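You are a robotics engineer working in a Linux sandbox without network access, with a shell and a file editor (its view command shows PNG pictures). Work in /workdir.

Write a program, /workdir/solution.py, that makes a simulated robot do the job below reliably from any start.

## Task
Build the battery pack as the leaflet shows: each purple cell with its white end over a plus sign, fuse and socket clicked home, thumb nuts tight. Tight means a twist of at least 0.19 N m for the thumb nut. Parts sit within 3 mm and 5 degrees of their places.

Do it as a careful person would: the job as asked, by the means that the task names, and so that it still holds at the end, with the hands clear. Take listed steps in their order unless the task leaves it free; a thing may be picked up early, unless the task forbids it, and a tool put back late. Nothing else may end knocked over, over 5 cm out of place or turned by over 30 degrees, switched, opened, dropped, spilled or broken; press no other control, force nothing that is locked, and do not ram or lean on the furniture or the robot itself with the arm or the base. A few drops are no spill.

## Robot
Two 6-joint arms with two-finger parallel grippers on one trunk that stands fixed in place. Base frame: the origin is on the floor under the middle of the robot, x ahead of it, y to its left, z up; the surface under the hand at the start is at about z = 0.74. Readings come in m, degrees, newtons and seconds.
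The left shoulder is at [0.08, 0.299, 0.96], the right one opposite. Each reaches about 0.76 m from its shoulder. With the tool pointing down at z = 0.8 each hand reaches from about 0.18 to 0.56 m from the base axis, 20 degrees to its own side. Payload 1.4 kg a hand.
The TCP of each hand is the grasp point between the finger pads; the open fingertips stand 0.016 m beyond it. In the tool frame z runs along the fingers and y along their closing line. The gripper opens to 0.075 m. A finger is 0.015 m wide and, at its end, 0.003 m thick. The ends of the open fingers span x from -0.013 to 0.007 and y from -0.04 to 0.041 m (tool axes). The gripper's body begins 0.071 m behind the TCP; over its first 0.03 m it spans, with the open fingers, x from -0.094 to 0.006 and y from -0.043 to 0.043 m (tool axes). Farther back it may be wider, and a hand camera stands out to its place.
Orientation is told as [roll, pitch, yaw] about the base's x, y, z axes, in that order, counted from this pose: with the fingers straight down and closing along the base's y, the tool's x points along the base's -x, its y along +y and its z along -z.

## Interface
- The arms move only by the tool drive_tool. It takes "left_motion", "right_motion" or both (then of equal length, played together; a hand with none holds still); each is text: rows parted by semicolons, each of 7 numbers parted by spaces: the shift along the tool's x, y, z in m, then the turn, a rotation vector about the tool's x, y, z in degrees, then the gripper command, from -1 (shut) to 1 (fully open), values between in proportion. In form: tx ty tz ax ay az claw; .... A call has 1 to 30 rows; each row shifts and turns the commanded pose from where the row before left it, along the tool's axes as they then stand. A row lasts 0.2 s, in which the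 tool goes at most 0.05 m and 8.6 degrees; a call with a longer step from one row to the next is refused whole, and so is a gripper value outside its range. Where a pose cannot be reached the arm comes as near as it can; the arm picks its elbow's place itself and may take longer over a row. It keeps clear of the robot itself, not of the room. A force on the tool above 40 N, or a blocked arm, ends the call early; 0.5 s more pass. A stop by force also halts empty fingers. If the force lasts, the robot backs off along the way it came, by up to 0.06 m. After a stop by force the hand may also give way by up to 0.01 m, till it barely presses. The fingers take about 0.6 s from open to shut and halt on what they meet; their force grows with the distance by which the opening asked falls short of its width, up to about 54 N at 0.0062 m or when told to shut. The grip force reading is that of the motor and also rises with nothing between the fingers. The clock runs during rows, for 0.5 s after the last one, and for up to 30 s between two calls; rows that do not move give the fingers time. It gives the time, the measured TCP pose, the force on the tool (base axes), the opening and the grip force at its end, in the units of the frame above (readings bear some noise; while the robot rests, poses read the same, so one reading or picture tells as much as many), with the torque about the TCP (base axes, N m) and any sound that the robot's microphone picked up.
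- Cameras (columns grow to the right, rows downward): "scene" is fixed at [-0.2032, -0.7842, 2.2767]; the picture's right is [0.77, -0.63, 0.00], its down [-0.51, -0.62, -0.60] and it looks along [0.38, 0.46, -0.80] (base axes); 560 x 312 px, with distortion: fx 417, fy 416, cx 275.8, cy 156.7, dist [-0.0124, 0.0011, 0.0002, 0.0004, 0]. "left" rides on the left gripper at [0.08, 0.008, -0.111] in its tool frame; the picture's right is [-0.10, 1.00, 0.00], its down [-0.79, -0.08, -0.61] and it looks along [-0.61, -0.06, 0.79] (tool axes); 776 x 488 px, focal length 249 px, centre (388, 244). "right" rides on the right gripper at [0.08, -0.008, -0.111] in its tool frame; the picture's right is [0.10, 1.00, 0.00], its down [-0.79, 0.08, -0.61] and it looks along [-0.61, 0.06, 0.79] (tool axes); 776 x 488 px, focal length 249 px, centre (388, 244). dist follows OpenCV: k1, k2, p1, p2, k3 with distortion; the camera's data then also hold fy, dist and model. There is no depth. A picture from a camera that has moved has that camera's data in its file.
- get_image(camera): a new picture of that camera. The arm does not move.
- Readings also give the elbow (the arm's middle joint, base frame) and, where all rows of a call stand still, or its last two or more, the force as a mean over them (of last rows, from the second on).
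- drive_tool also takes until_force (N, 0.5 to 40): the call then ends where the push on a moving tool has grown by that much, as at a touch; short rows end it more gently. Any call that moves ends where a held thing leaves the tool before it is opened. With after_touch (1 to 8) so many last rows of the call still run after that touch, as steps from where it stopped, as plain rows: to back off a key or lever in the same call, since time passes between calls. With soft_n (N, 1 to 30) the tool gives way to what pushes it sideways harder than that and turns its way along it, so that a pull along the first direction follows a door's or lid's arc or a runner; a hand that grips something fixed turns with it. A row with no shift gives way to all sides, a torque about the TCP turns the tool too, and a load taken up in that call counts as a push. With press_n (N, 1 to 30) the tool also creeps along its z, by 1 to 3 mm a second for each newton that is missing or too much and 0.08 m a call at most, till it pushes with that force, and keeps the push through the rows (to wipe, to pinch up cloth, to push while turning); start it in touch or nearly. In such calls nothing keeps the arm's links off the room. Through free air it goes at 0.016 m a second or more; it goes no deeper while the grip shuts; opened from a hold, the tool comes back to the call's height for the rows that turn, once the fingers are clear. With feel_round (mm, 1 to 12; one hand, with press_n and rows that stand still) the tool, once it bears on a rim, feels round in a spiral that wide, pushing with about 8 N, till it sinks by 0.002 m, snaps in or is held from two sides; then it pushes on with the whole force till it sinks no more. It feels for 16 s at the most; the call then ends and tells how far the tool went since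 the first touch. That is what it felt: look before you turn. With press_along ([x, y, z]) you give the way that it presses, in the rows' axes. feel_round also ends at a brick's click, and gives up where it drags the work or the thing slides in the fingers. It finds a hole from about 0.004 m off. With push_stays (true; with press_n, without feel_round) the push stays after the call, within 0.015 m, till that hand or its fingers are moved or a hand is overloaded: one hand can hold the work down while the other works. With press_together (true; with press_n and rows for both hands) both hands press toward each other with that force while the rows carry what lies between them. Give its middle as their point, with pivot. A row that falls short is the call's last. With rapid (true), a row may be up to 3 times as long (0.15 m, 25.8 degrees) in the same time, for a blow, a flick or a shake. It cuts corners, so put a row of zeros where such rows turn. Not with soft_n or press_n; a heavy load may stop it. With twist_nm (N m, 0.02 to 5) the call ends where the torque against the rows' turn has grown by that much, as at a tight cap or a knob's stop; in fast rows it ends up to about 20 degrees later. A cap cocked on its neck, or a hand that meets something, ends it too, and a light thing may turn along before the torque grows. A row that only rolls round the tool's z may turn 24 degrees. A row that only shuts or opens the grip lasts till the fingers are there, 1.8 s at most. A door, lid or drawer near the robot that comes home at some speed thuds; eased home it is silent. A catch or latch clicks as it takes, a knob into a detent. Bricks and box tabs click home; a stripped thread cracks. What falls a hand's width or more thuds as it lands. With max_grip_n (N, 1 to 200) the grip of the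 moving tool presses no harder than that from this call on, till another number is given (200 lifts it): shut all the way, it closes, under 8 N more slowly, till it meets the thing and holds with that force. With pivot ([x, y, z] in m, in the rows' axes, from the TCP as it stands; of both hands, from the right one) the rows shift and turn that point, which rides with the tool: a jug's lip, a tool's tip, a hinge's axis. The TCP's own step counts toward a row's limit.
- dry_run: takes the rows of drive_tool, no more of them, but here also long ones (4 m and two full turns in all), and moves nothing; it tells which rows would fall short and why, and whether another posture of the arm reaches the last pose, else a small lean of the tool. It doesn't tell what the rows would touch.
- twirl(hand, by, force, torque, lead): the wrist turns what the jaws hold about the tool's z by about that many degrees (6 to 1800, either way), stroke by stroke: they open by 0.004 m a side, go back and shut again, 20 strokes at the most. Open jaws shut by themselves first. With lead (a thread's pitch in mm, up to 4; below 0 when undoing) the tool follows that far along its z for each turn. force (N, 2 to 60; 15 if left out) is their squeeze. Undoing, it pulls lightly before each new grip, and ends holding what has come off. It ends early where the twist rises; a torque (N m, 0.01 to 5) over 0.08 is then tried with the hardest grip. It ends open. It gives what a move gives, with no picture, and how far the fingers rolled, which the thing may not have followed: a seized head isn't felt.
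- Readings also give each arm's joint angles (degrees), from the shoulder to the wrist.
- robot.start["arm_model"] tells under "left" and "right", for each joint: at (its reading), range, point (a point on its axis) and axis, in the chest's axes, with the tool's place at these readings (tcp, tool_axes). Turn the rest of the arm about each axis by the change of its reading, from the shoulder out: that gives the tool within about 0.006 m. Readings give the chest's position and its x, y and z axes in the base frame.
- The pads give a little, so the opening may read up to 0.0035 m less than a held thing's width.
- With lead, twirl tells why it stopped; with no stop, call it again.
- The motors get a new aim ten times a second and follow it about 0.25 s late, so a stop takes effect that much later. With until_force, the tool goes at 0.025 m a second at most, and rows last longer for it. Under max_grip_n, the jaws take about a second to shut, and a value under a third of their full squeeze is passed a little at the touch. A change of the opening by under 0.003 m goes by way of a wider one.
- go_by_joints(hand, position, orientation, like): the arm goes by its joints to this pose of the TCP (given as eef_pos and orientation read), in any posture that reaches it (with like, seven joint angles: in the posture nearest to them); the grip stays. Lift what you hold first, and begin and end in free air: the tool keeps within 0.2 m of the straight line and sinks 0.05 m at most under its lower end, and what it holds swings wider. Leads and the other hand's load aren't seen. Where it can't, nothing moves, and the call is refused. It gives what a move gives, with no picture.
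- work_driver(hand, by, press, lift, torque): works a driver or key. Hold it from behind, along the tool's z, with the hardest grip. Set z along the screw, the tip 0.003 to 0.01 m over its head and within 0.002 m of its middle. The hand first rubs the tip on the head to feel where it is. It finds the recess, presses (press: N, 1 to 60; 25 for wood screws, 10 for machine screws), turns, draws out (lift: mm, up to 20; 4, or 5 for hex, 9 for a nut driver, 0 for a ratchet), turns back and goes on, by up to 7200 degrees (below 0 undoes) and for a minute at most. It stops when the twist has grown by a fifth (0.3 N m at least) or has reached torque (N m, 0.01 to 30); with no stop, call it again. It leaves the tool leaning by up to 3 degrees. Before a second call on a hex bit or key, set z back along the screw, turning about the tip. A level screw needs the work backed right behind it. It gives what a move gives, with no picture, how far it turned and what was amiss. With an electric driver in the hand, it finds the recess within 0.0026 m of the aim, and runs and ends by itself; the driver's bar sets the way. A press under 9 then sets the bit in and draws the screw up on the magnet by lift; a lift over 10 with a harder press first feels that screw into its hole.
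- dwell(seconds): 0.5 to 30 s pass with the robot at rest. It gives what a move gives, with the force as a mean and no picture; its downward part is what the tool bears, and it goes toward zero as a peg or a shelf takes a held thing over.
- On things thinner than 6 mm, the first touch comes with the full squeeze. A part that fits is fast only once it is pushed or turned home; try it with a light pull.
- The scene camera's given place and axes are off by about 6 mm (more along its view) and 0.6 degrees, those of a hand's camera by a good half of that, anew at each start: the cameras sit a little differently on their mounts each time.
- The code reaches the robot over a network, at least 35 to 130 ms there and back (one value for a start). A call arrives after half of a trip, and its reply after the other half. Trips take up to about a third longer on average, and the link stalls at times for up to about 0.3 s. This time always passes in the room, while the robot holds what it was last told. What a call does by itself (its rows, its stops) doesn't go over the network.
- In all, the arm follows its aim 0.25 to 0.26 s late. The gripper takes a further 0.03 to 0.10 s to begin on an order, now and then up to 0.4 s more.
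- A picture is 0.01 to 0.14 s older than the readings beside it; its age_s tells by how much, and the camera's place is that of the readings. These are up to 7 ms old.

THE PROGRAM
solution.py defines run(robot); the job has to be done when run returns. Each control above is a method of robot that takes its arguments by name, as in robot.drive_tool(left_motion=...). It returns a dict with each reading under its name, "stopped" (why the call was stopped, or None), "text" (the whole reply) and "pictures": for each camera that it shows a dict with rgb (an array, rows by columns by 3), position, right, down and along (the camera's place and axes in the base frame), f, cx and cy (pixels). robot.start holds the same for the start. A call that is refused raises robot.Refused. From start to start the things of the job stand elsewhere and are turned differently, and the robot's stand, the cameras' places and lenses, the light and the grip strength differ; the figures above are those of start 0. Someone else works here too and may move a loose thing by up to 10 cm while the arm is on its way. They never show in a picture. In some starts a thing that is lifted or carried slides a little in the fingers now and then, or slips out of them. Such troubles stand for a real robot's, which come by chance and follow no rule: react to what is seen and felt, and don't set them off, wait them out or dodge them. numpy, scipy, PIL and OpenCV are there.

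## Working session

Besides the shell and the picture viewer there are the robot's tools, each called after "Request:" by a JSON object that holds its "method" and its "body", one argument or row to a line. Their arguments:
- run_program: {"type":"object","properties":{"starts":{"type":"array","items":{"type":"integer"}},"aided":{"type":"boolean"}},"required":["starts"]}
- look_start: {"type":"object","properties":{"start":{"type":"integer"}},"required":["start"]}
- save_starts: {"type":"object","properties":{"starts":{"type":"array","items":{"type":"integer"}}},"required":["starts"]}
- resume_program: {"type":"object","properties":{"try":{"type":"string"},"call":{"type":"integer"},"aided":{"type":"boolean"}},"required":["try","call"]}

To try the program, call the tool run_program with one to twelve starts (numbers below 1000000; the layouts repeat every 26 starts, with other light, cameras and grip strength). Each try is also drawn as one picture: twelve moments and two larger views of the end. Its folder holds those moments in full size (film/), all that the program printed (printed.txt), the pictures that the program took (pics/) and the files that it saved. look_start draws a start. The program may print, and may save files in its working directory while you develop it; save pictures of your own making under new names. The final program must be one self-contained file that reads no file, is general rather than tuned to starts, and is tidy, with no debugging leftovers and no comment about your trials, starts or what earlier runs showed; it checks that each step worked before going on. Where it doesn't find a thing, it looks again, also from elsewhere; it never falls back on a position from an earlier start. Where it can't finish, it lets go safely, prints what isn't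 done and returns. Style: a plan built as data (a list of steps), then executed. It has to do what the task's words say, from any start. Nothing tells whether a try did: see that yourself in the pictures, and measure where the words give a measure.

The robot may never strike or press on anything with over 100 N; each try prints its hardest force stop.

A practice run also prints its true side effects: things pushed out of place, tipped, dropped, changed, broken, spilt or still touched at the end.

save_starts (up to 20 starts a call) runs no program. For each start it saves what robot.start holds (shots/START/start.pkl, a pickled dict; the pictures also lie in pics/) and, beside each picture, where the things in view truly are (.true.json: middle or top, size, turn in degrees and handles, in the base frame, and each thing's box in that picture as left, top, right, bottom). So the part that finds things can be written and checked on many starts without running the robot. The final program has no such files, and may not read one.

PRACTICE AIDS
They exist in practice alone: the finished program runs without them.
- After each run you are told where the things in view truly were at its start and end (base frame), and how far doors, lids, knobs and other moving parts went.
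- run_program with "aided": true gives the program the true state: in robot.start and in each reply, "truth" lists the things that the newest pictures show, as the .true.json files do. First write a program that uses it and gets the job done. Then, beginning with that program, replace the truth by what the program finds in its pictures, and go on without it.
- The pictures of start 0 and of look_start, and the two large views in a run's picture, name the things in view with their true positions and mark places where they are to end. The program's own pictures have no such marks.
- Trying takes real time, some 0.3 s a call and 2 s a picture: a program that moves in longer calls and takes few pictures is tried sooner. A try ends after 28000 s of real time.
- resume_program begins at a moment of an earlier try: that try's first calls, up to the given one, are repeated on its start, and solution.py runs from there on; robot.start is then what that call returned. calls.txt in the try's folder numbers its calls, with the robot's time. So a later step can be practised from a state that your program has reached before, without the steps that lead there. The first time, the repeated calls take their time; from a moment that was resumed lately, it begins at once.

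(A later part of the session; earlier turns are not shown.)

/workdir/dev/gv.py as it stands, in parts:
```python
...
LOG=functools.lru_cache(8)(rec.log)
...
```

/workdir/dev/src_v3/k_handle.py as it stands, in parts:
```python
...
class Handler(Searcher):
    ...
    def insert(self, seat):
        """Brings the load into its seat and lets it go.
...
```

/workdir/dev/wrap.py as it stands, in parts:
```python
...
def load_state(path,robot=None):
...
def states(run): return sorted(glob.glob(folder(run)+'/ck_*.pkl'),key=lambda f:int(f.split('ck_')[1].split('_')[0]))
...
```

```bash
cd /workdir/dev; cat src/e_parts.py; grep -n "^def \|^class \|    def " src/a_geom.py src/b_arm.py src/i_survey.py
```

```text
from c_vision import *  # dev

# ---------------------------------------------------------------- the housing
# Its frame: the origin under the middle of its jig, x toward the blue wall, y toward the cell bay.

JIG_LIFT = 2.0
FLOOR = 7.6
CELL_YS = 118.2 - 22.22 * np.arange(8)
PLUS_SIDES = (1, 1, -1, -1, 1, 1, -1, -1)
STUDS = grid((27.25, -27.25), (144.1, -144.1))


def housing_shape():
    solids = [box((-58.4, 58.4), (-176.2, 176.2), (0, 3), "base", 6),
              box((-40, 40), (-131, 130.9), (3, FLOOR), "floor", 0),
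              box((-42.9, 42.9), (139.1, 157.2), (3, 41.4), "plastic", 3),
              box((-42.9, 42.9), (-157.2, -131), (3, 41.4), "plastic", 3),
              box((-42.9, 42.9), (130.9, 139.1), (3, 26.5), "plastic"),
              box((-40, 40), (-54.7, -50), (FLOOR, 26.5), "plastic"),
              box((-40, 40), (-58.3, -54.7), (FLOOR, 34.8), "plastic"),
              box((0, 4.9), (-124.8, -64.6), (FLOOR, 19.5), "plastic"),
              box((-36.4, -8), (-80, -74.7), (FLOOR, 20.3), "ink", 2),
              box((-36.4, -8), (-74.5, -69.2), (FLOOR, 20.3), "ink", 2),
              box((-40, -19.6), (-91.4, -89.2), (FLOOR, 23.8), "plastic", 2),
              box((-40, -19.6), (-118.3, -116.1), (FLOOR, 23.8), "plastic", 2),
              box((-21.8, -19.6), (-118.3, -89.2), (FLOOR, 23.8), "plastic", 2)]
    for s, paint in ((1, "blue"), (-1, "red")):
        solids += [box((s * 40.9, s * 42.9), (-131, 130.9), (3, 29.7), "plastic", 5),
                   box((s * 39.8, s * 41), (-131, 130.9), (3, 28.2), "plastic", 0),
                   box((s * 40.9, s * 43), (-50, 130.9), (26.9, 29.8), paint, 5),
                   box((s * 39.7, s * 39.8), (-50, 130.9), (20.6, 28), paint, 5),
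                   box((s * 10.8, s * 42.9), (130.9, 139.1), (26.5, 41.5), "plastic", 3),
                   box((s * 10.8, s * 40), (-54.7, -50), (26.5, 34.7), "plastic", 3),
                   box((-50, 50), (s * 158, s * 169.5), (3, 15.1), "ink")]
        solids += [box((s * 43.5, s * 55), (t * 133.7, t * 158), (3, 15.1), "ink") for t in (1, -1)]
    solids += [rod(2, stud, 2.95, (41.4, 59), "steel", 2) for stud in STUDS]
    for y in (-68.3, -120.6):
        solids += [rod(2, (31, y), 4.8, (FLOOR, 19.5), "plastic", 2), rod(2, (31, y), 1.8, (19.5, 27), "plastic", 0)]
    solids += [box((-32.4, 32.4), (y - 1.2, y + 1.2), (FLOOR, 17.4), "plastic", 5)
               for y in np.r_[CELL_YS + 11.11, CELL_YS[-1] - 11.11]]
    for y, s in zip(CELL_YS, PLUS_SIDES):
        solids += [box((s * 4.2, s * 31), (y - 7.9, y + 7.9), (FLOOR, FLOOR + 0.1), "ink", 3),
                   box((s * 8.4, s * 18.9), (y - 1.2, y + 1.2), (FLOOR, FLOOR + 0.15), "white", 2.5),
                   box((s * 12.4, s * 14.8), (y - 5.3, y + 5.3), (FLOOR, FLOOR + 0.2), "white", 2.5)]
    return Shape(solids)


HOUSING = housing_shape()
MARKS = np.array([(s * x, y) for y, s in zip(CELL_YS, PLUS_SIDES) for x in (22, 27)])
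HOUSING_PATTERN = (
    (1, (GREY, PALE), 41, grid((-36, -12, 12, 36), (-150, -137, 143, 152))),
    (1, (BLACK, DARK), 14, np.vstack([grid(np.arange(-45, 46, 15), (-164, 164)), grid(-50, (-150, -140, 140, 150))])),
    (1.5, (BLACK, DARK), 8, MARKS),
    (1, (GREY, PALE), 8, MARKS * (-1, 1)),
    (0.7, (RED,), 30, grid(-42, np.arange(-46, 128, 8))),
    (-1, (BENCH,), 20, grid((-30, 0, 25), np.arange(-150, 151, 30))),
    (0.7, (BENCH,), 0, grid(-72, np.arange(-150, 151, 20))))


# ---------------------------------------------------------------- the parts
# Each has its origin in its middle, and its axes as they are when it sits in the housing.

UPRIGHT = np.eye(4)
HALF_TURNS = (UPRIGHT, turn(Z, 180))
# Where fingers can take a thing: their closing axis, the width held, and how far the tips pass one of the points.
Hold = collections.namedtuple("Hold", "axis width depth points cost", defaults=[0.0])


class Kind:
    """A kind of thing.

    rests: the ways it can lie on the bench that look different; like_rests: the others. twins: the turns that leave it
    the same. likenesses: the turns that leave it looking much the same. unseen: solids that pictures don't show well."""

    def __init__(self, name, solids, rests=(UPRIGHT,), like_rests=(), twins=(UPRIGHT,), likenesses=(UPRIGHT,),
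                 holds=(), unseen=(), spin=None):
        self.name, self.shape, self.body = name, Shape(solids), Shape(solids + list(unseen))
        self.all_rests = np.array([shift(z=-apply(rest, self.body.corners)[:, 2].min()) @ rest for rest in rests + like_rests])
        self.rests = self.all_rests[:len(rests)]
        self.twins, self.likenesses, self.holds, self.spin = np.array(twins), likenesses, [Hold(*h) for h in holds], spin
        self.tint = PAINTS[solids[0].paint][1][0]
        self.size = np.ptp(self.body.corners, axis=0)

    def skin(self):
        """Points on the surface, with a fourth column for the room that they need."""
        points = np.vstack([self.body.corners, self.body.points[::2]])
        points = points[np.unique(np.round(points / 3), axis=0, return_index=True)[1]]
        return np.c_[points, np.zeros(len(points))]

    def pattern(self, rest):
        """What the overhead maps show of it, and around it, when it lies that way."""
        corners = apply(rest, self.shape.corners)
        low, high = corners.min(0), corners.max(0)
        step = 2.0 if self.size.max() < 100 else 4.0
        spots = grid(*[np.arange(a - 12.3, b + 12, step) for a, b in zip(low[:2], high[:2])])
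        eye = inv(rest) @ shift(z=2000)
        reach, solid, _ = self.shape.cast(eye[:3, 3], np.c_[spots, np.full(len(spots), -2000)] @ eye[:3, :3].T)
        on, paints = np.isfinite(reach), self.shape.paints[solid]

        def entry(weight, tints, chosen, height):
            points = np.random.default_rng(0).permutation(spots[chosen])[:30]
            return weight, tints, 6 * round(height / 6 + 0.3), points

        entries = []
        for paint in dict.fromkeys(self.shape.paints):
            chosen = on & (paints == paint)
            if not entries and chosen.sum() < 4:
                entries.append(entry(1, (self.tint,), on, high[2] / 2))
            elif chosen.sum() >= 4 and PAINTS[paint][1][0] != UNSEEN:
                height = np.median(2000 * (1 - reach[chosen]))
                entries.append(entry(0.4 if entries else 1, PAINTS[paint][1][:1], chosen, height))
        apart = cKDTree(spots[on]).query(spots)[0]
        around = (apart > 4) & (apart < 11)
        ground = tuple({BENCH, PALE, BLACK} - {self.tint})
        return entries + [entry(-0.5, (self.tint,), around, entries[0][2] - 2), entry(0.4, ground, around, 0)]


def plate(paint, tabs, strips):
    solids = [box((-2.6, 2.6), (-89.6, 89.6), (-16, 16), paint)]
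    solids += [box((-2.7, 2.7), (y - 4.2, y + 4.2), (0, 16.1), "steel", 3) for y in tabs]
    solids += [box((-2.75, 2.75), strip, (-13, 0.5), "steel") for strip in strips]
    return Kind(paint + " plate", solids, rests=(UPRIGHT, turn(Y, 90)), twins=HALF_TURNS,
                holds=[(X, 5.2, 5, grid(0, np.arange(-78, 79, 26), 11.5)),
                       (Z, 32, 1.5, grid((-0.5, 0.5), np.arange(-60, 61, 30), 0))])


BLUE_PLATE = plate("blue", (-44.4, 44.4), ((-86, -2.8), (2.8, 86)))
RED_PLATE = plate("red", (-66.7, 0, 66.7), ((-86.2, -47.3), (-41.7, 41.7), (47.3, 86.2)))
CELL = Kind(
    "cell",
    [rod(0, (0, 0), 9.12, (-32.6, 20), "purple"), rod(0, (0, 0), 9.12, (20, 32.6), "white"),
     rod(0, (0, 0), 6.6, (-32.6, -32.7), "slate")],
    rests=(UPRIGHT, turn(Y, -90), turn(Y, 90)), twins=turn(X, np.arange(-32, 33, 8)), likenesses=HALF_TURNS, spin=X,
    holds=[(Y, 18.4, 3.8, grid((0, -9, 9, -18, 18, -26, 26), 0, 0)), (X, 65.3, 4, grid(0, 0, 0), 1.5)])
BAR = Kind(
    "bar", [box((-10, 10), (-96.3, 96.3), (-6.9, 6.9), "slate")],
    rests=(UPRIGHT, turn(Y, 90)), twins=(*HALF_TURNS, turn(X, 180), turn(Y, 180)),
    holds=[(X, 20, 5, grid(0, np.arange(-72, 73, 24), (-1.5, 1.5))),
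           (Z, 14, 4, grid((-3, 3), np.arange(-48, 49, 24), 0))])
FUSE = Kind(
    "fuse",
    [box((-12.9, 12.9), (-4.2, 4.2), (-3.7, 14.8), "orange", 2),
     *(box((s * 3, s * 10.3), (-0.65, 0.65), (-14.8, -3.7), "steel", 2) for s in (1, -1))],
    rests=(turn(X, 90), turn(X, 180), turn(Y, 90)), twins=HALF_TURNS,
    likenesses=[shift(z=5.6) @ flip @ shift(z=-5.6) for flip in turn(Y, np.array([0, 90, 180, 270]))],
    holds=[(X, 26.2, 3.5, grid(0, (0, -1.5, 1.5), (5, 8))), (Y, 8.4, 4, grid(0, 0, (7, 10))),
           (Z, 30, 2, grid((-6.5, 6.5), 0, 0), 3.0)])
SOCKET = Kind(
    "socket",
    [box((-7.9, 7.9), (-11, 11), (-15.9, 15.9), "yellow", 2),
     hull([(*corner, z) for z in (15, 16) for corner in ((-6, 0), (4, 6), (4, -6))], "ink", ((3, 4), (4, 5), (5, 3)), 1),
     *(rod(0, (y, -6.8), 2.5, (-8, -8.1), "ink") for y in (-3.8, 3.8))],
    rests=(UPRIGHT, turn(Y, 90), turn(X, 90)), like_rests=(turn(Y, -90), turn(X, -90), turn(X, 180)),
    likenesses=(*HALF_TURNS, turn(X, 180), turn(Y, 180)),
    holds=[(Y, 22.2, 4, grid(0, 0, (0, 7, 11))), (X, 16, 4, grid(0, 0, (0, 7, 11))), (Z, 31.8, 4, grid(0, 0, 0))])
BOARD = Kind(
    "board",
    [box((-19, 19), (-32, 32), (-10, -8.4), "green", 3), box((-10.5, 9.5), (-12, 12), (-8.4, 9.8), "steel", 2),
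     *(rod(2, (13, y), 2.7, (-8.4, -8.3), "hole", 1.5) for y in (-26, 26)),
     *(box(x, y, (-8.4, -7), "ink", 2) for x, y in (
         ((-14, -4), (18, 28)), ((0, 4), (19, 25)), ((-14.7, -9), (-24, -18)), ((-5.7, 0), (-24, -18))))],
    likenesses=HALF_TURNS, holds=[(Y, 24, 4.5, grid(-0.5, 0, (1, 4))), (X, 20, 4.5, grid(-0.5, 0, (1, 4)))])
LID = Kind(
    "lid",
    [box((-7.1, 7.1), (-49.3, 49.3), (-2.2, 18.3), "ink", 3),
     *(box((-7, 7), (s * 49.3, s * 49.4), (-2.2, 16.8), "slate", 2) for s in (1, -1)),
     *(rod(2, stud, 7.1, (-6.5, -3), "white", 1.5) for stud in STUDS),
     *(rod(2, stud, 3.6, (-3, -2.9), "hole", 1.5) for stud in STUDS)],
    unseen=[box((-43.5, 43.5), (-157, 157), (-6.5, -3.2), "hole", 12),
            *(box((s * 40.5, s * 43.5), (-129, 129), (-18.5, -6.5), "hole", 12) for s in (1, -1))],
    twins=HALF_TURNS, holds=[(X, 16.5, 5, grid(0, (0, -18, 18, -36, 36), 8))])
NUT = Kind(
    "nut",
    [rod(2, (0, 0), 12.4, (-2.2, 7.5), "brass", 2), rod(2, (0, 0), 6.5, (-7.5, -2.2), "brass", 2),
     rod(2, (0, 0), 3.1, (7.5, 7.6), "bore", 2), rod(2, (0, 0), 3.1, (-7.6, -7.5), "bore", 2)],
    rests=(UPRIGHT, turn(X, 180), turn(X, 90)), twins=turn(Z, np.arange(0, 360, 10)), spin=Z,
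    likenesses=(UPRIGHT, turn(X, 180)),
    holds=[(Y, 25.5, 5, grid(0, 0, (3, 5))), (Y, 24, 5, grid((-4.5, 4.5), 0, (3, 6)))])
MAT = Kind(
    "mat",
    [box((-71, 71), (-99, 99), (0, 6), "ink", 6), box((23, 54), (-16.5, -5.5), (6, 19.5), "slate", 3),
     *(box((15, 60), (y - 3, y + 3), (6, 12.5), "slate", 3) for y in (42, 78))], likenesses=HALF_TURNS)
TRAY = Kind(
    "tray",
    [box((-81, 81), (-87.5, 87.5), (0, 4), "ink", 6),
     *(box((-78, 78), (y - 2.2, y + 2.2), (4, 7), "slate", 8) for y in (-72, -54, -30, -12, 12, 30, 54, 72))],
    likenesses=(UPRIGHT, turn(Z, 90)))
RACK = Kind("rack", [box((-22.5, 22.5), (-70, 70), (-21, -16), "base", 8),
                     *(box((s * 3.2, s * 6.5), (-65, 65), (-16, -7.5), "base", 8) for s in (1, -1))])
CASE = Kind("housing", HOUSING.solids)
src/a_geom.py:22:def unit(v):
src/a_geom.py:26:def rotation(vector):
src/a_geom.py:31:def rotvec(matrix):
src/a_geom.py:35:def pose(place=(0, 0, 0), axes=None):
src/a_geom.py:43:def shift(x=0.0, y=0.0, z=0.0):
src/a_geom.py:47:def turn(axis, degrees):
src/a_geom.py:55:def inv(t):
src/a_geom.py:59:def apply(t, points):
src/a_geom.py:63:def nudged(t, delta):
src/a_geom.py:68:def difference(to, start):
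src/a_geom.py:73:def angle_between(a, b):
src/a_geom.py:77:def heading(v):
src/a_geom.py:81:def grid(*axes):
src/a_geom.py:88:class Solid:
src/a_geom.py:91:    def __init__(self, planes, corners, paint, points=(), tangents=(), spine=(), radius=0.0, axis=Z):
src/a_geom.py:97:    def moved(self, at):
src/a_geom.py:103:def along(a, b, step):
src/a_geom.py:111:def box(x, y, z, paint, step=4.0):
src/a_geom.py:127:def rod(axis, middle, radius, ends, paint, step=3.0):
src/a_geom.py:133:    def ring(count):
src/a_geom.py:151:def hull(corners, paint, edges=(), step=2.0):
src/a_geom.py:160:class Shape:
src/a_geom.py:163:    def __init__(self, solids):
src/a_geom.py:179:    def outline(self, eye):
src/a_geom.py:190:    def may_meet(self, eye, rays):
src/a_geom.py:195:    def cast(self, eye, rays):
src/a_geom.py:215:    def distance(self, points):
src/b_arm.py:17:def tool_pose(place, yaw=0.0, forward=0.0, roll=0.0):
src/b_arm.py:22:class Kinematics:
src/b_arm.py:23:    def __init__(self, start, side):
src/b_arm.py:38:    def frames(self, joints):
src/b_arm.py:45:    def forward(self, joints):
src/b_arm.py:48:    def weight_torques(self, joints):
src/b_arm.py:58:    def inverse(self, tools):
src/b_arm.py:79:    def slack(self, joints):
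src/b_arm.py:83:    def clip(self, joints):
src/i_survey.py:15:def spot_housing(views, hint=None):
src/i_survey.py:28:class Lookout:
src/i_survey.py:31:    def __init__(self, robot):
src/i_survey.py:35:    def go(self, arm, joints, opening=FULL_GAP, points=None, skip=()):
src/i_survey.py:49:    def park(self):
src/i_survey.py:55:    def sweep(self, arm, rows, aside=0.0, ys=None):
src/i_survey.py:70:    def first_look(self, arm):
src/i_survey.py:81:    def first_sightings(self, views):
src/i_survey.py:98:    def circle_housing(self, arm, seen):
src/i_survey.py:111:    def survey(self):
```

```bash
cd /workdir/dev; cat src/g_scene.py; sed -n 1,80p src/i_survey.py; cat gv.py
```

```text
from f_calib import *  # dev

# ---------------------------------------------------------------- the scene and ways through it

# The hands keep ahead of the robot's trunk and shoulders, and of the plate of its stand, which juts out over the bench.
STAND_X, STAND_UNDERSIDE, STAND_TOP, TRUNK_X = 166.0, 50.0, 128.0, 100.0
SHOULDER_X, SHOULDER_Y, SHOULDER_Z, SHOULDER_RADIUS = 60.0, 299.0, 262.0, 80.0
WHOLE_BENCH = (130, -750), (800, 520)
TALLEST_PART = 42.0
# The end of the wrist's motor, which sticks out ahead of the wrist.
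MOTOR_REACH, MOTOR_RADIUS = 62.0, 38.0


def behind_stand(eyes, places):
    """How far each line of sight passes behind the front edge of the stand's plate."""
    share = np.clip((STAND_TOP - places[..., 2]) / np.maximum(eyes[..., 2] - places[..., 2], 1), 0, 1)
    return STAND_X - places[..., 0] - share * (eyes[..., 0] - places[..., 0])


def off_stand(ahead, high):
    """How far points are clear of the stand's plate."""
    return np.maximum(ahead - STAND_X, np.maximum(high - STAND_TOP, STAND_UNDERSIDE - high))


def stand_room(arm, joints):
    """How far the hand is clear of the stand's plate by the readings; the robot halts by these."""
    tools = arm.model.forward(joints)
    return off_stand(*(tools[..., i, :3] @ HAND_HULL.T + tools[..., i, 3:] for i in (0, 2))).min(-1)


class Thing:
    """A thing on the bench. Its score tells how well it has been seen there; `sure`, that it needs no closer look."""

    def __init__(self, kind, at):
        self.kind, self.pose, self.score, self.sure, self.failures = kind, at, 0.0, False, 0

    @property
    def place(self):
        return self.pose[:3, 3]

    def bounds(self):
        middle = apply(self.pose, self.kind.body.bounds.mean(0))
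        half = np.abs(self.pose[:3, :3]) @ self.kind.size / 2
        return middle - half, middle + half

    def distance(self, points):
        return self.kind.body.distance(apply(inv(self.pose), points))


class Scene:
    """What stands on the bench: things of known shape, and a map of the heights of all else."""

    def __init__(self):
        self.things, self.area, self.corner = [], None, None
        self.heights, self.wide_heights, self.bare = None, None, None

    def chart(self, views, least_height):
        """Maps the bench's edges, the tall things that stand around, and how far it is bare round each spot, parts aside."""
        def square(cells):
            return np.ones((cells, cells), np.uint8)

        overhead = Overhead(views, *WHOLE_BENCH, 5.0)
        heights = np.full((len(overhead.x), len(overhead.y)), 300, np.float32)
        for level, view in itertools.product((160, 120, 90, 60, 30, 0), views):
            bench = (overhead.layer(view, level) == BENCH).astype(np.uint8)
            heights[cv2.morphologyEx(bench, cv2.MORPH_OPEN, square(5)) > 0] = level
        heights[overhead.share((BLACK, PURPLE), 0) > 0.6] = 0
        bare = (overhead.share((BENCH,), 0) > 0.6).astype(np.uint8)
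        wide = cv2.morphologyEx(bare, cv2.MORPH_OPEN, square(4))
        front, left = np.flatnonzero(wide.sum(1) > 15)[0], np.flatnonzero(wide.sum(0) > 8)[-1]
        heights[:front + 8], heights[:, left - 6:] = 0, 0
        for thing in self.things:
            cells = np.column_stack(overhead.cells(apply(thing.pose, thing.kind.body.corners))[::-1])
            outline = cv2.convexHull(cells.astype(np.int32))
            cv2.fillConvexPoly(heights, outline, 0)
            if thing.kind.holds and not self.ground(thing.place):
                cv2.polylines(cv2.fillConvexPoly(bare, outline, 1), [outline], True, 1, 4)
        heights = cv2.morphologyEx(heights * (heights > 60), cv2.MORPH_OPEN, square(11))
        self.heights = np.maximum(cv2.morphologyEx(heights, cv2.MORPH_CLOSE, square(13)), least_height)
        self.wide_heights = cv2.dilate(self.heights, cv2.getStructuringElement(cv2.MORPH_ELLIPSE, (15, 15)))
        self.bare = overhead.step * cv2.distanceTransform(np.pad(bare[1:-1, 1:-1], 1), cv2.DIST_L2, 3)
        self.area, self.corner = Overhead([], *WHOLE_BENCH, overhead.step), (overhead.x[front], overhead.y[left])

    def around(self, place, reach, skip=()):
        """The shapes and poses of the things near a place."""
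        return [(thing.kind.shape, thing.pose) for thing in self.things
                if thing not in skip and thing.kind not in (MAT, TRAY)
                and np.linalg.norm(np.clip(place, *thing.bounds()) - place) < reach]

    def behind(self, thing, place, reach):
        """The same, for the things that may hide a thing at that place or show round it. The lid veils them all."""
        return [] if thing.kind is LID else self.around(place, reach, [thing])

    def on_bench(self, place):
        return place[0] > self.corner[0] and place[1] < self.corner[1]

    def is_tall(self, place):
        return self.heights[self.area.cells(place)] > 60

    def wrist_room(self, arm, joints):
        """How far the wrist's motor stays above the tall things."""
        if not self.area:
            return np.full(joints.shape[:-1], np.inf)
        end = (arm.base @ arm.model.frames(joints)[4] @ (-MOTOR_REACH, 0, 0, 1))[..., :3]
        return end[..., 2] - MOTOR_RADIUS - self.wide_heights[self.area.cells(end)]

    def ground(self, place):
        """The height of the bench, or of the mat or tray on it."""
        return max([0.0] + [thing.kind.body.solids[0].corners[:, 2].max() for thing in self.things
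                            if thing.kind in (MAT, TRAY) and thing.distance([[*place[:2], thing.place[2] + 2]])[0] < 0])

    def clearance(self, frames, points, skip=(), enough=15.0, floor=0.0):
        """For each frame: the room that points riding on it have, beyond what they need."""
        frames = np.reshape(frames, (-1, 4, 4))
        world = (points[:, :3] @ frames[:, :3, :3].transpose(0, 2, 1) + frames[:, None, :3, 3]).astype(np.float32)
        ahead, high = world[..., 0], world[..., 2]
        room = np.minimum(off_stand(ahead, high), np.minimum(high - floor, ahead - TRUNK_X))
        shoulder = np.hypot(ahead - SHOULDER_X, np.abs(world[..., 1]) - SHOULDER_Y) - SHOULDER_RADIUS
        room = np.minimum(room, np.maximum(shoulder, high - SHOULDER_Z))
        if self.area:
            room = np.minimum(room, high - self.heights[self.area.cells(world)])
        room = (room - points[:, 3]).min(1, initial=enough)
        frame, point = np.nonzero((high < 75 + enough) & (room > -3)[:, None])
        world = world[frame, point]
        for thing in self.things:
            if thing not in skip:
                low, high = thing.bounds()
                near = np.flatnonzero(((world > low - enough - 8) & (world < high + enough + 8)).all(1))
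                for batch in np.array_split(near, len(near) // 4000 + 1) if len(near) else ():
                    distance = thing.distance(world[batch])
                    np.minimum.at(room, frame[batch], distance - points[point[batch], 3])
        return room

    @staticmethod
    def raised(arm, joints, height, drawn_in=0.0):
        """Joints with the tool at least at that height, and drawn in by so much; by more where the arm is too short."""
        tool = arm.tool_at(joints)
        rise = max(height - tool[2, 3], 0)
        inward = unit((arm.model.foot - tool[:3, 3]) * [1, 1, 0])
        options = arm.joints_for(np.array([shift(*rise * (Z + k * inward) + drawn_in * inward) @ tool
                                           for k in (0, 0.15, 0.3, 0.6)]))
        return arm.model.clip(options[np.argmax(np.minimum(arm.model.slack(options), 1))])

    def way(self, arm, goal, points, skip=()):
        """Joint waypoints to the goal that keep the points clear of all things, also of unseen parts.

        A route is a height, and how far the arm is drawn in on leaving and on arriving; the lowest and straightest
        one with room enough is taken. It may begin in a tight spot, but then gets no tighter."""
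        def lifted(joints, height, drawn_in):
            """From an end of the way up to the route; by the stand, this goes forward first."""
            low = arm.tool_at(joints)[2, 3]
            out = min(drawn_in, 0)
            steps = [(0, 0), *((z, out) for z in np.arange(low, height, 25)), (height, out), (height, drawn_in)]
            return [self.raised(arm, joints, *step) for step in steps]

        def room_on(waypoints, may_begin_tight):
            path = np.vstack([np.linspace(a, b, int(np.abs(b - a).max() / 1.5) + 1)
                              for a, b in zip(waypoints, waypoints[1:])] + [goal])
            rooms, wrist = self.clearance(arm.tool_at(path), points, skip, floor=TALLEST_PART - 12), self.wrist_room(arm, path)
            rooms = np.min([rooms, wrist + 12 - min(wrist[0], wrist[-1], 12), stand_room(arm, path) + 2], 0)
            if rooms.min() < 0 and may_begin_tight:
                return max(rooms.min(), min(rooms[np.argmax(rooms >= 0):].min(), rooms.min() - rooms[0] + 1, 0))
            return rooms.min()

        straight = [(height, 0, 0) for height in (0, 55, 70, 85, 100, 120, 145, 180, 220)]
        bent = [(height, *bend) for bend in ((50, 50), (0, 70), (70, 0), (120, 120), (-30, -30), (0, -80), (-80, 0))
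                for height in (90, 145, 220)]
        most, best = -np.inf, None
        for height, leaving, arriving in straight + bent:
            waypoints = np.array(lifted(arm.goal, height, leaving) + lifted(goal, height, arriving)[::-1] + [goal])
            room = room_on(waypoints, height >= 90)
            if room > most + 2 * (most >= 0):
                most, best = room, waypoints
            if room >= 12 or most >= 5 and (height, leaving, arriving) == straight[-1]:
                break
        if most < 0:
            raise Blocked("there is no free way for the %s arm" % arm.side)
        return best

    def viewpoints(self, arm, target, spots):
        """Free joint poses in which the target lies at one of the spots of the tool's frame."""
        bearing = heading(target - arm.model.foot)
        turns = np.array([tool_pose(target, bearing + yaw, forward)
                          for yaw in range(-100, 101, 20) for forward in (-32, -15, 0, 15, 30, 42, 54)])
        tools = np.concatenate([turns @ shift(*-np.array(spot, float)) for spot in spots])
        joints = arm.joints_for(tools)
        good = np.flatnonzero((arm.model.slack(joints) > 5) & (self.wrist_room(arm, joints) > 5) & (stand_room(arm, joints) > 10)
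                              & (behind_stand((tools @ arm.mount)[:, :3, 3], target) < -10))
        good = good[self.clearance(tools[good], hand_points(FULL_GAP), floor=TALLEST_PART - 18) >= 14]
        return joints[good], tools[good] @ arm.mount
from h_find import *  # dev

# ---------------------------------------------------------------- looking round

# Rows of places for the first look round: x, and how far the hand tips forward.
NEAR_ROWS = ((250, -8), (370, 0))
FAR_ROWS = ((470, 15), (520, 30))
WORK_DEPTH = 300.0
SWEEP_YS = {"left": (410, 200, 0), "right": (-500, -290, -90)}
INVENTORY = ({MAT: 1, TRAY: 1}, {BAR: 1, LID: 1},
             {RED_PLATE: 1, BLUE_PLATE: 1, CELL: 8, FUSE: 1, NUT: 4, SOCKET: 1, BOARD: 1})
JOINT_WEIGHTS = np.array([2, 1.5, 1, 1, 1, 0.7])


def spot_housing(views, hint=None):
    """The view that shows the housing best, and the fit to it."""
    area = ((300, -420), (720, 320)) if hint is None else (hint[:2, 3] - (110, 230), hint[:2, 3] + (110, 230))
    matches = [(*match, view) for view in views for match in
               Overhead([view], *area).search(HOUSING_PATTERN, np.arange(-20, 21, 2), 1, 0)]
    matches = [match[1:] for match in sorted(matches, key=lambda match: -match[0])[:4]]
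    matches += [] if hint is None else [(hint, view) for view in best_views(views, hint[:3, 3], 2)]
    fits = [(view, fit_housing(view, at, 0.75)) for at, view in matches]
    note("   spot", [(round(f.share, 2), f.count, f.pose[:3, 3].round()) for v, f in fits])  # dev
    fits = [(view, fit) for view, fit in fits if fit.share > 0.5 and fit.support > 150]
    return max(fits, key=lambda pair: pair[1].share * pair[1].support, default=None)


class Lookout:
    """Moves the arms about with empty hands, and keeps the scene true to what their cameras show."""

    def __init__(self, robot):
        self.arms = [Arm(robot, side) for side in ("left", "right")]
        self.scene, self.housing, self.working, self.area, self.farthest = Scene(), None, None, None, np.inf

    def go(self, arm, joints, opening=FULL_GAP, points=None, skip=()):
        """Takes an arm to a joint pose, once the other arm is out of its way. The points are those that need room."""
        if self.working not in (None, arm):
            self.park()
        self.working = arm
        points = hand_points(opening) if points is None else points
        if arm.astray:
            arm.get_bearings()
        if opening > arm.opening + 5 and self.scene.clearance(arm.tool, points, skip)[0] < 8:
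            arm.follow(self.scene.raised(arm, arm.goal, arm.tool[2, 3] + 40))
        arm.opening = opening
        if not arm.follow(self.scene.way(arm, joints, points, skip), 36):
            raise Trouble("the %s arm was stopped on its way: %s" % (arm.side, arm.stopped))

    def park(self):
        arm = self.working
        if arm:
            self.go(arm, arm.joints_for(tool_pose((230, 470 * arm.sign, 230), 40 * arm.sign)))
            self.working = None

    def sweep(self, arm, rows, aside=0.0, ys=None):
        """Pictures from rows of places high above the bench; each is drawn back till it is in reach."""
        views = []
        for k, y in enumerate(np.add(ys or SWEEP_YS[arm.side], aside)):
            for x, forward in rows[::(-1) ** k]:
                yaw = 0.4 * heading((x, y) - arm.model.foot[:2])
                tools = np.array([tool_pose((min(x, self.farthest) - back, y, 190), yaw, forward)
                                  for back in range(0, 200, 10)])
                joints = arm.joints_for(tools)
                easy = (arm.model.slack(joints) > 6) & (self.scene.clearance(tools, hand_points(FULL_GAP)) > 0)
                if easy.any():
                    self.go(arm, joints[easy.argmax()], (75, 50, 25, 8)[len(views) % 4], hand_points(FULL_GAP))
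                    views.append(arm.look())
        return views

    def first_look(self, arm):
        """An arm's first pictures, and how well they tell its camera's seat."""
        views = self.sweep(arm, NEAR_ROWS)
        arm.balance, information = colour_balance(views), measure_mount(arm, views)
        for view in views:
            arm.situate(view)
        glimpse = Scene()
        glimpse.chart(views, 0)
        self.farthest = glimpse.corner[0] + WORK_DEPTH
        return views + self.sweep(arm, FAR_ROWS), information

"""views of a run, offline"""
from wrap import *
from l_job import *
import rec,functools
LOG=functools.lru_cache(8)(rec.log)
def first_n(run):
    return int(open(folder(run)+'/log.txt').readline().split()[0]) if 'resume' in open(folder(run)+'/calls.txt').read() else 0
def state(run,n):
    return load_state([f for f in states(run) if int(f.split('ck_')[1].split('_')[0])<=n][-1])
def getview(run,n,w,n0=0):
    L=LOG(run);name,kw,r=L[n-n0];r=rec.fill(run,r);arm=[a for a in w.arms if a.side==kw['camera']][0]
    k=n-n0
    while arm.side+'_finger_gap' not in L[k][2]: k-=1
    arm.read(L[k][2])
    class R:
        def get_image(s,camera): return r
    arm.robot=R();return arm,arm.look()
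def truth_at(run,n,key,n0=0):
    L=LOG(run);k=n-n0
    while not any(key in t['name'] for t in L[k][2].get('truth') or []): k-=1
    return [(np.array(t['centre'])*1e3-[0,0,740],t.get('yaw'),t.get('tilt')) for t in L[k][2]['truth'] if key in t['name']]
def meas(run):
    f=open(folder(run)+'/meas.pkl','rb');M=[]
    try:
        while 1: M.append(pickle.load(f))
    except EOFError: return M
def tile(view,centre,half,fits,label='',size=400):
    im,proj=crop(view,np.array(centre,float),half,size)
    for k,(e,at) in enumerate(fits):
        if len(e.points):
            for p,w,d in zip(proj(apply(at,e.points)),e.weight,e.misses(at)):
                if np.abs(p).max()<2000: cv2.circle(im,tuple((p*16).astype(int)),10,((0,255,0),(0,255,255))[k%2] if w>.3 and abs(d)<.7 else (255,0,255),-1,cv2.LINE_AA,4)
    cv2.putText(im,label,(3,14),0,.5,(255,255,0),1,cv2.LINE_AA);return im[...,::-1]
def sheet(ims,cols):
    ims=list(ims)
    while len(ims)%cols: ims.append(ims[0]*0)
    cv2.imwrite('/workdir/v/a.png',np.vstack([np.hstack(ims[i:i+cols]) for i in range(0,len(ims),cols)]))
```

```bash
cd /workdir/dev; cat wrap.py | head -30; cat lg.sh; cat rs.py; ls /workdir /workdir/tries | tr '\n' ' '; grep -h "TEXT" /workdir/tries/03*/log.txt | sed 's/^[0-9. ]*//' | sed 's/[0-9.-]\+/N/g' | cut -c1-170 | sort | uniq -c | sort -rn | head -20
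```

```text
"""dev wrapper: recording, checkpoints, overlays"""
import os;os.environ.setdefault('OMP_NUM_THREADS','1');os.environ.setdefault('OPENBLAS_NUM_THREADS','1')
import sys; sys.path[:0]=['/workdir/dev/src','/workdir/dev']
import pickle,time,glob,json,io
import numpy as np,cv2
cv2.setNumThreads(1)
import a_geom,e_parts,c_vision
from a_geom import *
from rec import Recorder,folder
np.set_printoptions(suppress=True,precision=1,linewidth=200,legacy='1.25')
KINDS={k.name:k for k in vars(e_parts).values() if isinstance(k,e_parts.Kind)}
class P(pickle.Pickler):
    def persistent_id(s,o):
        if isinstance(o,e_parts.Kind): return o.name
        if type(o).__name__ in('Recorder','Replay'): return 'robot'
        if isinstance(o,c_vision.View): return 'none'
class U(pickle.Unpickler):
    def persistent_load(s,i): return s.robot if i=='robot' else None if i=='none' else KINDS[i]
def load_state(path,robot=None):
    u=U(open(path,'rb'));u.robot=robot;w=u.load()
    import b_arm
    for a in w.arms:
        m=a.model;m.low,m.high=b_arm.JOINT_LOW.copy(),b_arm.JOINT_HIGH.copy();(m.low if a.side=='left' else m.high)[0]=-a.sign*b_arm.INWARD_SWING
        for k,v in dict(astray=False,clicks=0).items(): a.__dict__.setdefault(k,v)
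    sc=w.scene
    if 'wide_heights' not in sc.__dict__: sc.wide_heights=cv2.dilate(sc.heights,cv2.getStructuringElement(cv2.MORPH_ELLIPSE,(15,15)))
    return w
def states(run): return sorted(glob.glob(folder(run)+'/ck_*.pkl'),key=lambda f:int(f.split('ck_')[1].split('_')[0]))
def crop(v,c,half,size=300):
    e=v.camera[:3,3];z=unit(c-e);x=unit(np.cross(z,v.camera[:3,1]));y=np.cross(z,x);d=np.linalg.norm(c-e)
#!/bin/bash
# lg.sh RUN [from] [to] [level]: compact log; level 0 = steps, 1 = + two-space lines, 2 = all
f=$(ls -d /workdir/runs/$1*| head -1)/log.txt
awk -v a=${2:-0} -v b=${3:-99999} -v l=${4:-1} '{n=$1+0; if ($1 !~ /^[0-9]+$/) {print; next} if (n<a||n>b) next; s=substr($0,length($1)+2); if (l<2 && s ~ /^    / && s !~ /TEXT/) next; if (l<1 && s ~ /^  /) next; print}' $f | sed -E 's/array//g; s/ +/ /g; s/\. / /g; s/\.\]/]/g; s/\[ /[/g; s/-0 /0 /g; s/TEXT (stopped[^|]*)\| \[.stopped[^]]*\]/\1/; s/; the commanded pose[^|]*//; s/stopped in row ([0-9]+) \((.)[a-z]* hand\)/stop r\1\2/; s/the force on the tool changed by as much as was asked/touch/' | cut -c1-${W:-190}
"""python rs.py RUN [label]: registers the checkpoints of a run for resuming"""
import sys,json,os,glob
from rec import folder
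f='/workdir/dev/resume.json';R=json.load(open(f)) if os.path.exists(f) else {};d=folder(sys.argv[1]);T={int(l.split()[0]):float(l.split()[1]) for l in open(d+'/calls.txt') if l[0].isdigit()}
for p in sorted(glob.glob(d+'/ck_*.pkl'),key=lambda p:int(p.split('ck_')[1].split('_')[0])):
    n=int(p.split('ck_')[1].split('_')[0])
    if n in T and (len(sys.argv)<3 or any(a in p for a in sys.argv[2:])): R.pop(p,0);R[p]=T[n];print(os.path.basename(p)[3:-4],end=' ')
json.dump(R,open(f,'w'))
/workdir: dev pics runs shots solution.py start0 v ls: cannot access '/workdir/tries': No such file or directory
grep: /workdir/tries/03*/log.txt: No such file or directory
```

```bash
cd /workdir/runs; ls | tr '\n' ' '; echo; grep -h "TEXT" 0[23]*/log.txt | sed 's/^[0-9. ]*//' | sed 's/[0-9.-]\+/N/g' | cut -c1-200 | sort | uniq -c | sort -rn | head -14; grep -n "left the\|slipped\|lost\|thud" 0*/log.txt | cut -c1-170 | head -40
```

```text
002_start1 003_start0 004_start5 005_start5 006_start5 007_start5 008_start0 009_start2 009_start5 010_start4 011_start4 012_start4 013_start4 014_start0 014_start4 014_start5 015_start0 015_start2 015_start4 015_start5 016_start0 016_start1 016_start2 016_start3 017_start0 017_start2 017_start3 017_start4 017_start6 017_start7 018_start1 018_start7 019_start7 020_start7 021_start7 022_start7 023_start7 024_start7 025_start7 026_start7 027_start7 028_start7 029_start3 029_start5 029_start6 029_start7 029_start8 029_start9 030_start3 030_start5 030_start6 030_start7 030_start8 030_start9 031_start0 031_start1 031_start10 031_start12 031_start2 031_start4 033_start13 033_start14 033_start15 033_start16 033_start17 033_start18 
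    234 TEXT None | ['stops so far: N, the hardest at N N']
     54 TEXT None | ['the right tool went since the first touch: [N, N, N]']
     26 TEXT stopped in row N (right hand): it sank and bears again, or is held from two sides; the commanded pose is now the measured one | ['the right tool went since the first touch: [N, N, N]', 'heard: sn
     20 TEXT stopped in row N (right hand): the torque grew by the amount asked; the commanded pose is now the measured one | ['stopped in row N (right hand): the torque grew by the amount asked; the commande
     19 TEXT stopped in row N (right hand): it sank and bears again, or is held from two sides; the commanded pose is now the measured one | ['the right tool went since the first touch: [N, N, N]', 'stopped i
     15 TEXT out of reach | ["right hand out of reach, approached as far as the arm can: row N (row N: the arm would meet the robot's body; short by N m and N degrees)"]
     13 TEXT stopped in row N (left hand): the torque grew by the amount asked; the commanded pose is now the measured one | ['stopped in row N (left hand): the torque grew by the amount asked; the commanded 
     12 TEXT None | ['taken']
      9 TEXT None | ['the left tool went since the first touch: [N, N, N]']
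      5 TEXT stopped in row N (right hand): the force on the tool changed by as much as was asked; the commanded pose now lies on the row's line, as far along as the tool got | ["stopped in row N (right hand)
      4 TEXT stopped in row N (left hand): it sank and bears again, or is held from two sides; the commanded pose is now the measured one | ['the left tool went since the first touch: [N, N, N]', 'stopped in 
      4 TEXT None | ['fingers rolled: N', 'strokes: N']
      3 TEXT stopped in row N (left hand): the held thing left the tool; the commanded pose is now the measured one | ['stopped in row N (left hand): the held thing left the tool; the commanded pose is now th
      3 TEXT None | ['the right forearm leant on something, up to N N']
029_start5/log.txt:173:320     TEXT None | ['heard: thud']
031_start12/log.txt:14:108     TEXT stopped in row 8 (right hand): the held thing left the tool; the commanded pose is now the measured one | ['stopped in row 8 (right ha
031_start12/log.txt:15:108 TROUBLE the right arm was stopped on its way: stopped in row 8 (right hand): the held thing left the tool; the commanded pose is now the measur
033_start13/log.txt:55:147     TEXT stopped in row 1 (left hand): the held thing left the tool; the commanded pose is now the measured one | ['stopped in row 1 (left hand
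033_start13/log.txt:56:147 TROUBLE the hand met something: stopped in row 1 (left hand): the held thing left the tool; the commanded pose is now the measured one
033_start17/log.txt:264:439     TEXT stopped in row 13 (left hand): the held thing left the tool; the commanded pose is now the measured one | ['stopped in row 13 (left h
033_start17/log.txt:265:439 TROUBLE the left arm was stopped on its way: stopped in row 13 (left hand): the held thing left the tool; the commanded pose is now the measur
033_start17/log.txt:425:642     TEXT stopped in row 8 (left hand): the held thing left the tool; the commanded pose is now the measured one | ['stopped in row 8 (left han
033_start18/log.txt:450:608     TEXT stopped in row 27 (right hand): the held thing left the tool; the commanded pose is now the measured one | ['stopped in row 27 (right
033_start18/log.txt:451:608 TROUBLE the right arm was stopped on its way: stopped in row 27 (right hand): the held thing left the tool; the commanded pose is now the meas
```

```bash
cd /workdir/dev; cat > sl.py <<'E'
from gv import *
for run,n,key in (('031_start12',108,'plate'),('033_start13',147,'plate'),('033_start17',439,'cell'),('033_start17',642,'bar'),('033_start18',608,'lid')):
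    L=LOG(run);side='left' if 'left_motion' in L[n][1] else 'right'
    print(run,n,key)
    for k in range(n-6,n+2):
        name,kw,r=L[k]
        if name=='get_image': print('  ',k,'img');continue
        rows=kw.get(side+'_motion','').count(';')+1
        print('  ',k,name,rows,'t',r['clock'],np.round(np.array(r[side+'_eef_pos'])*1e3-[0,0,740]),r[side+'_orientation'],'gap',round(r[side+'_finger_gap']*1e3,1),r[side+'_finger_force'],r['text'].split('heard')[-1][:20] if 'heard' in r['text'] else '')
E
python sl.py; cat rec.py | head -40; python - <<'E'
import sys;sys.path.insert(0,'/workdir/dev')
from gv import *
for run in ('033_start14','033_start16','033_start18','033_start17'):
    for f in states(run)[1::3]:
        w=load_state(f);print(run,f[-22:],[np.abs(a.lag).max().round(2) for a in w.arms])
E
```

```text
031_start12 108 plate
   102 img
   103 drive_tool 5 t 256.9 [469. 116.  71.] [0.3, -30.6, 72.7] gap 19.7 0.1 
   104 drive_tool 6 t 258.7 [470. 116.  61.] [-0.2, -31.3, 73.0] gap 19.7 0.1 
   105 drive_tool 6 t 260.5 [471. 117.  46.] [0.0, -31.1, 72.8] gap 19.7 0.1 
   106 drive_tool 1 t 261.5 [472. 117.  46.] [-0.1, -31.2, 72.8] gap 4.1 60.1 
   107 drive_tool 8 t 263.8 [471. 115.  72.] [0.4, -30.6, 72.6] gap 4.1 59.5 
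   108 drive_tool 13 t 268.6 [500.   5. 108.] [-0.5, -26.7, 77.9] gap 0.1 45.8 
   109 drive_tool 1 t 269.6 [501.   8. 108.] [-0.2, -26.8, 76.8] gap 10.0 0.0 
033_start13 147 plate
   141 drive_tool 5 t 283.0 [435. 123.  78.] [4.5, -18.0, -80.1] gap 19.4 0.0 
   142 drive_tool 6 t 284.8 [435. 122.  62.] [4.5, -18.0, -80.1] gap 19.4 0.0 
   143 drive_tool 6 t 286.5 [436. 122.  48.] [4.5, -18.0, -80.2] gap 19.4 0.1 
   144 drive_tool 1 t 287.5 [437. 122.  48.] [4.6, -18.2, -80.0] gap 4.3 58.2 
   145 drive_tool 8 t 289.6 [435. 122.  78.] [4.5, -18.1, -80.2] gap 4.3 57.8 
   146 drive_tool 13 t 294.0 [ 383. -139.  120.] [3.6, -23.9, -93.5] gap 0.0 40.8 
   147 drive_tool 6 t 294.8 [ 383. -139.  120.] [3.6, -23.8, -93.5] gap 0.0 40.6 
   148 drive_tool 1 t 295.7 [ 383. -139.  121.] [3.6, -23.8, -93.5] gap 10.3 0.0 
033_start17 439 cell
   433 img
   434 drive_tool 5 t 945.8 [349. 356.  49.] [-0.2, -12.4, -3.8] gap 32.4 0.0 
   435 drive_tool 6 t 947.6 [348. 356.  33.] [-0.3, -11.9, -3.8] gap 32.4 0.1 
   436 drive_tool 6 t 949.5 [348. 356.  20.] [-0.3, -12.3, -3.7] gap 32.4 0.0 
   437 drive_tool 1 t 950.5 [348. 356.  20.] [-0.3, -12.7, -3.7] gap 16.7 59.5 
   438 drive_tool 8 t 952.8 [348. 355.  50.] [-0.2, -12.8, -3.8] gap 16.7 60.6 
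   439 drive_tool 15 t 957.1 [515. 126.  76.] [-3.0, -22.2, -2.8] gap 0.4 46.5 
   440 drive_tool 1 t 958.4 [513. 129.  76.] [-2.7, -22.1, -3.4] gap 10.0 0.1 
033_start17 642 bar
   636 drive_tool 6 t 1402.2 [383. 213.  46.] [1.5, -20.0, 3.4] gap 33.8 0.1 
   637 img
   638 drive_tool 5 t 1404.0 [386. 213.  46.] [1.7, -20.1, 3.0] gap 33.8 0.1 
   639 drive_tool 6 t 1405.9 [386. 213.  31.] [1.6, -20.2, 2.9] gap 33.8 0.0 
   640 drive_tool 6 t 1407.7 [385. 214.  16.] [1.8, -19.8, 3.0] gap 33.8 0.0 
   641 drive_tool 1 t 1408.8 [386. 214.  16.] [1.7, -19.8, 3.2] gap 19.1 59.7 
   642 drive_tool 8 t 1411.3 [387. 214.  46.] [1.6, -20.0, 3.1] gap 0.0 45.9 
   643 drive_tool 1 t 1412.4 [388. 213.  46.] [1.6, -20.1, 3.1] gap 10.2 0.1 
033_start18 608 lid
   602 img
   603 drive_tool 5 t 1378.6 [411. -68.  67.] [0.0, 12.9, 76.3] gap 31.1 0.2 
   604 drive_tool 6 t 1380.5 [411. -69.  51.] [-0.1, 12.8, 76.1] gap 31.1 0.1 
   605 drive_tool 6 t 1382.3 [410. -68.  38.] [-0.4, 12.9, 76.4] gap 31.1 0.0 
   606 drive_tool 1 t 1383.3 [411. -68.  38.] [-0.3, 13.0, 76.2] gap 15.5 59.6 
   607 drive_tool 8 t 1385.5 [411. -67.  66.] [-0.4, 12.7, 76.4] gap 15.5 59.9 
   608 drive_tool 29 t 1393.0 [550. -88. 123.] [4.0, 14.3, -75.5] gap 0.3 46.1 
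   609 drive_tool 1 t 1394.3 [547. -89. 121.] [3.7, 13.9, -74.4] gap 9.8 0.1 
import pickle,numpy as np,cv2,glob,os,time
class Recorder:
    """logs calls and replies (pictures by number) so that a run can be replayed offline"""
    def __init__(s,robot,n0=0):
        s._r=robot;s.start=robot.start;s.Refused=robot.Refused;s.f=open('rec.pkl','wb');s.n=n0;s._dump('start',{},robot.start);s.truth=robot.start.get('truth')
    def _dump(s,name,kw,r):
        r=dict(r)
        if r.get('pictures'): r['pictures']={k:{**p,'rgb':s.n if name!='start' else cv2.imencode('.png',p['rgb'])[1]} for k,p in r['pictures'].items()}
        pickle.dump((name,kw,r),s.f);s.f.flush()
    def __getattr__(s,name):
        def call(**kw):
            r=getattr(s._r,name)(**kw);s.n+=1;s._dump(name,kw,r);s.last=r
            if r.get('truth'): s.truth=r['truth']
            return r
        return call
def folder(run): return sorted(glob.glob('/workdir/runs/%s*'%run))[0] if not os.path.isdir(run) else run
def log(run):
    L=[];f=open(folder(run)+'/rec.pkl','rb')
    try:
        while 1: L.append(pickle.load(f))
    except (EOFError,pickle.UnpicklingError): pass
    F=sorted(glob.glob(folder(run)+'/pics/*.png'),key=lambda f:int(os.path.basename(f).split('_')[0]));G=[l for l in L if l[0]=='get_image']
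    F=[f for f in F if not os.path.basename(f).startswith('000_')];F=F[len(F)-len(G):] if len(F)>len(G) else F
    for l,f in zip(G,F): l[2]['pictures'][l[1]['camera']]['rgb']=f
    for k,p in L[0][2].get('pictures',{}).items():
        if isinstance(p['rgb'],int): p['rgb']=folder(run)+'/pics/000_%s.png'%k
    return L
def fill(run,r):
    r=dict(r)
    if r.get('pictures'): r['pictures']={k:{**p,'rgb':np.ascontiguousarray(cv2.imread(p['rgb'])[...,::-1]) if isinstance(p['rgb'],str) else cv2.imdecode(p['rgb'],1)} for k,p in r['pictures'].items()}
    return r
class End(BaseException): pass
class Replay:
    class Refused(Exception): pass
    def __init__(s,run,stop=None): s.run=run;s.L=log(run);s.start=fill(run,s.L[0][2]);s.n=0;s.stop=stop
    def __getattr__(s,name):
        def call(**kw):
            k=s.n+1
            if name=='get_image':
                while k<len(s.L) and s.L[k][0]!=name: k+=1
033_start14 14/ck_86_blueplate.pkl [0.0, 0.0]
033_start14 art14/ck_210_cell8.pkl [0.48, 1.35]
033_start14 art14/ck_315_cell3.pkl [0.95, 0.7]
033_start14 art14/ck_425_cell5.pkl [0.54, 0.74]
033_start14 rt14/ck_670_socket.pkl [0.71, 1.42]
033_start14 4/ck_765_thumbnut1.pkl [0.71, 1.38]
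033_start14 /ck_1285_thumbnut4.pkl [0.48, 0.85]
033_start16 16/ck_86_blueplate.pkl [0.0, 0.0]
033_start16 art16/ck_306_cell8.pkl [0.37, 0.48]
033_start16 art16/ck_434_cell3.pkl [1.87, 1.2]
033_start16 art16/ck_695_cell5.pkl [2.11, 0.68]
033_start16 rt16/ck_887_socket.pkl [2.19, 1.87]
033_start16 /ck_1205_thumbnut1.pkl [2.19, 0.79]
033_start16 /ck_1584_thumbnut4.pkl [1.34, 0.82]
033_start18 18/ck_86_blueplate.pkl [0.0, 0.0]
033_start18 art18/ck_193_cell8.pkl [0.88, 0.0]
033_start18 art18/ck_276_cell3.pkl [0.5, 0.28]
033_start18 art18/ck_363_cell5.pkl [0.25, 0.46]
033_start18 rt18/ck_488_socket.pkl [1.03, 0.85]
033_start18 8/ck_815_thumbnut1.pkl [1.03, 0.57]
033_start17 17/ck_86_blueplate.pkl [0.0, 0.0]
033_start17 art17/ck_217_cell8.pkl [1.08, 0.0]
033_start17 art17/ck_370_cell3.pkl [0.63, 0.16]
033_start17 art17/ck_526_cell5.pkl [0.2, 0.16]
033_start17 rt17/ck_843_socket.pkl [0.43, 0.71]
033_start17 /ck_1455_thumbnut1.pkl [1.5, 0.9]
```

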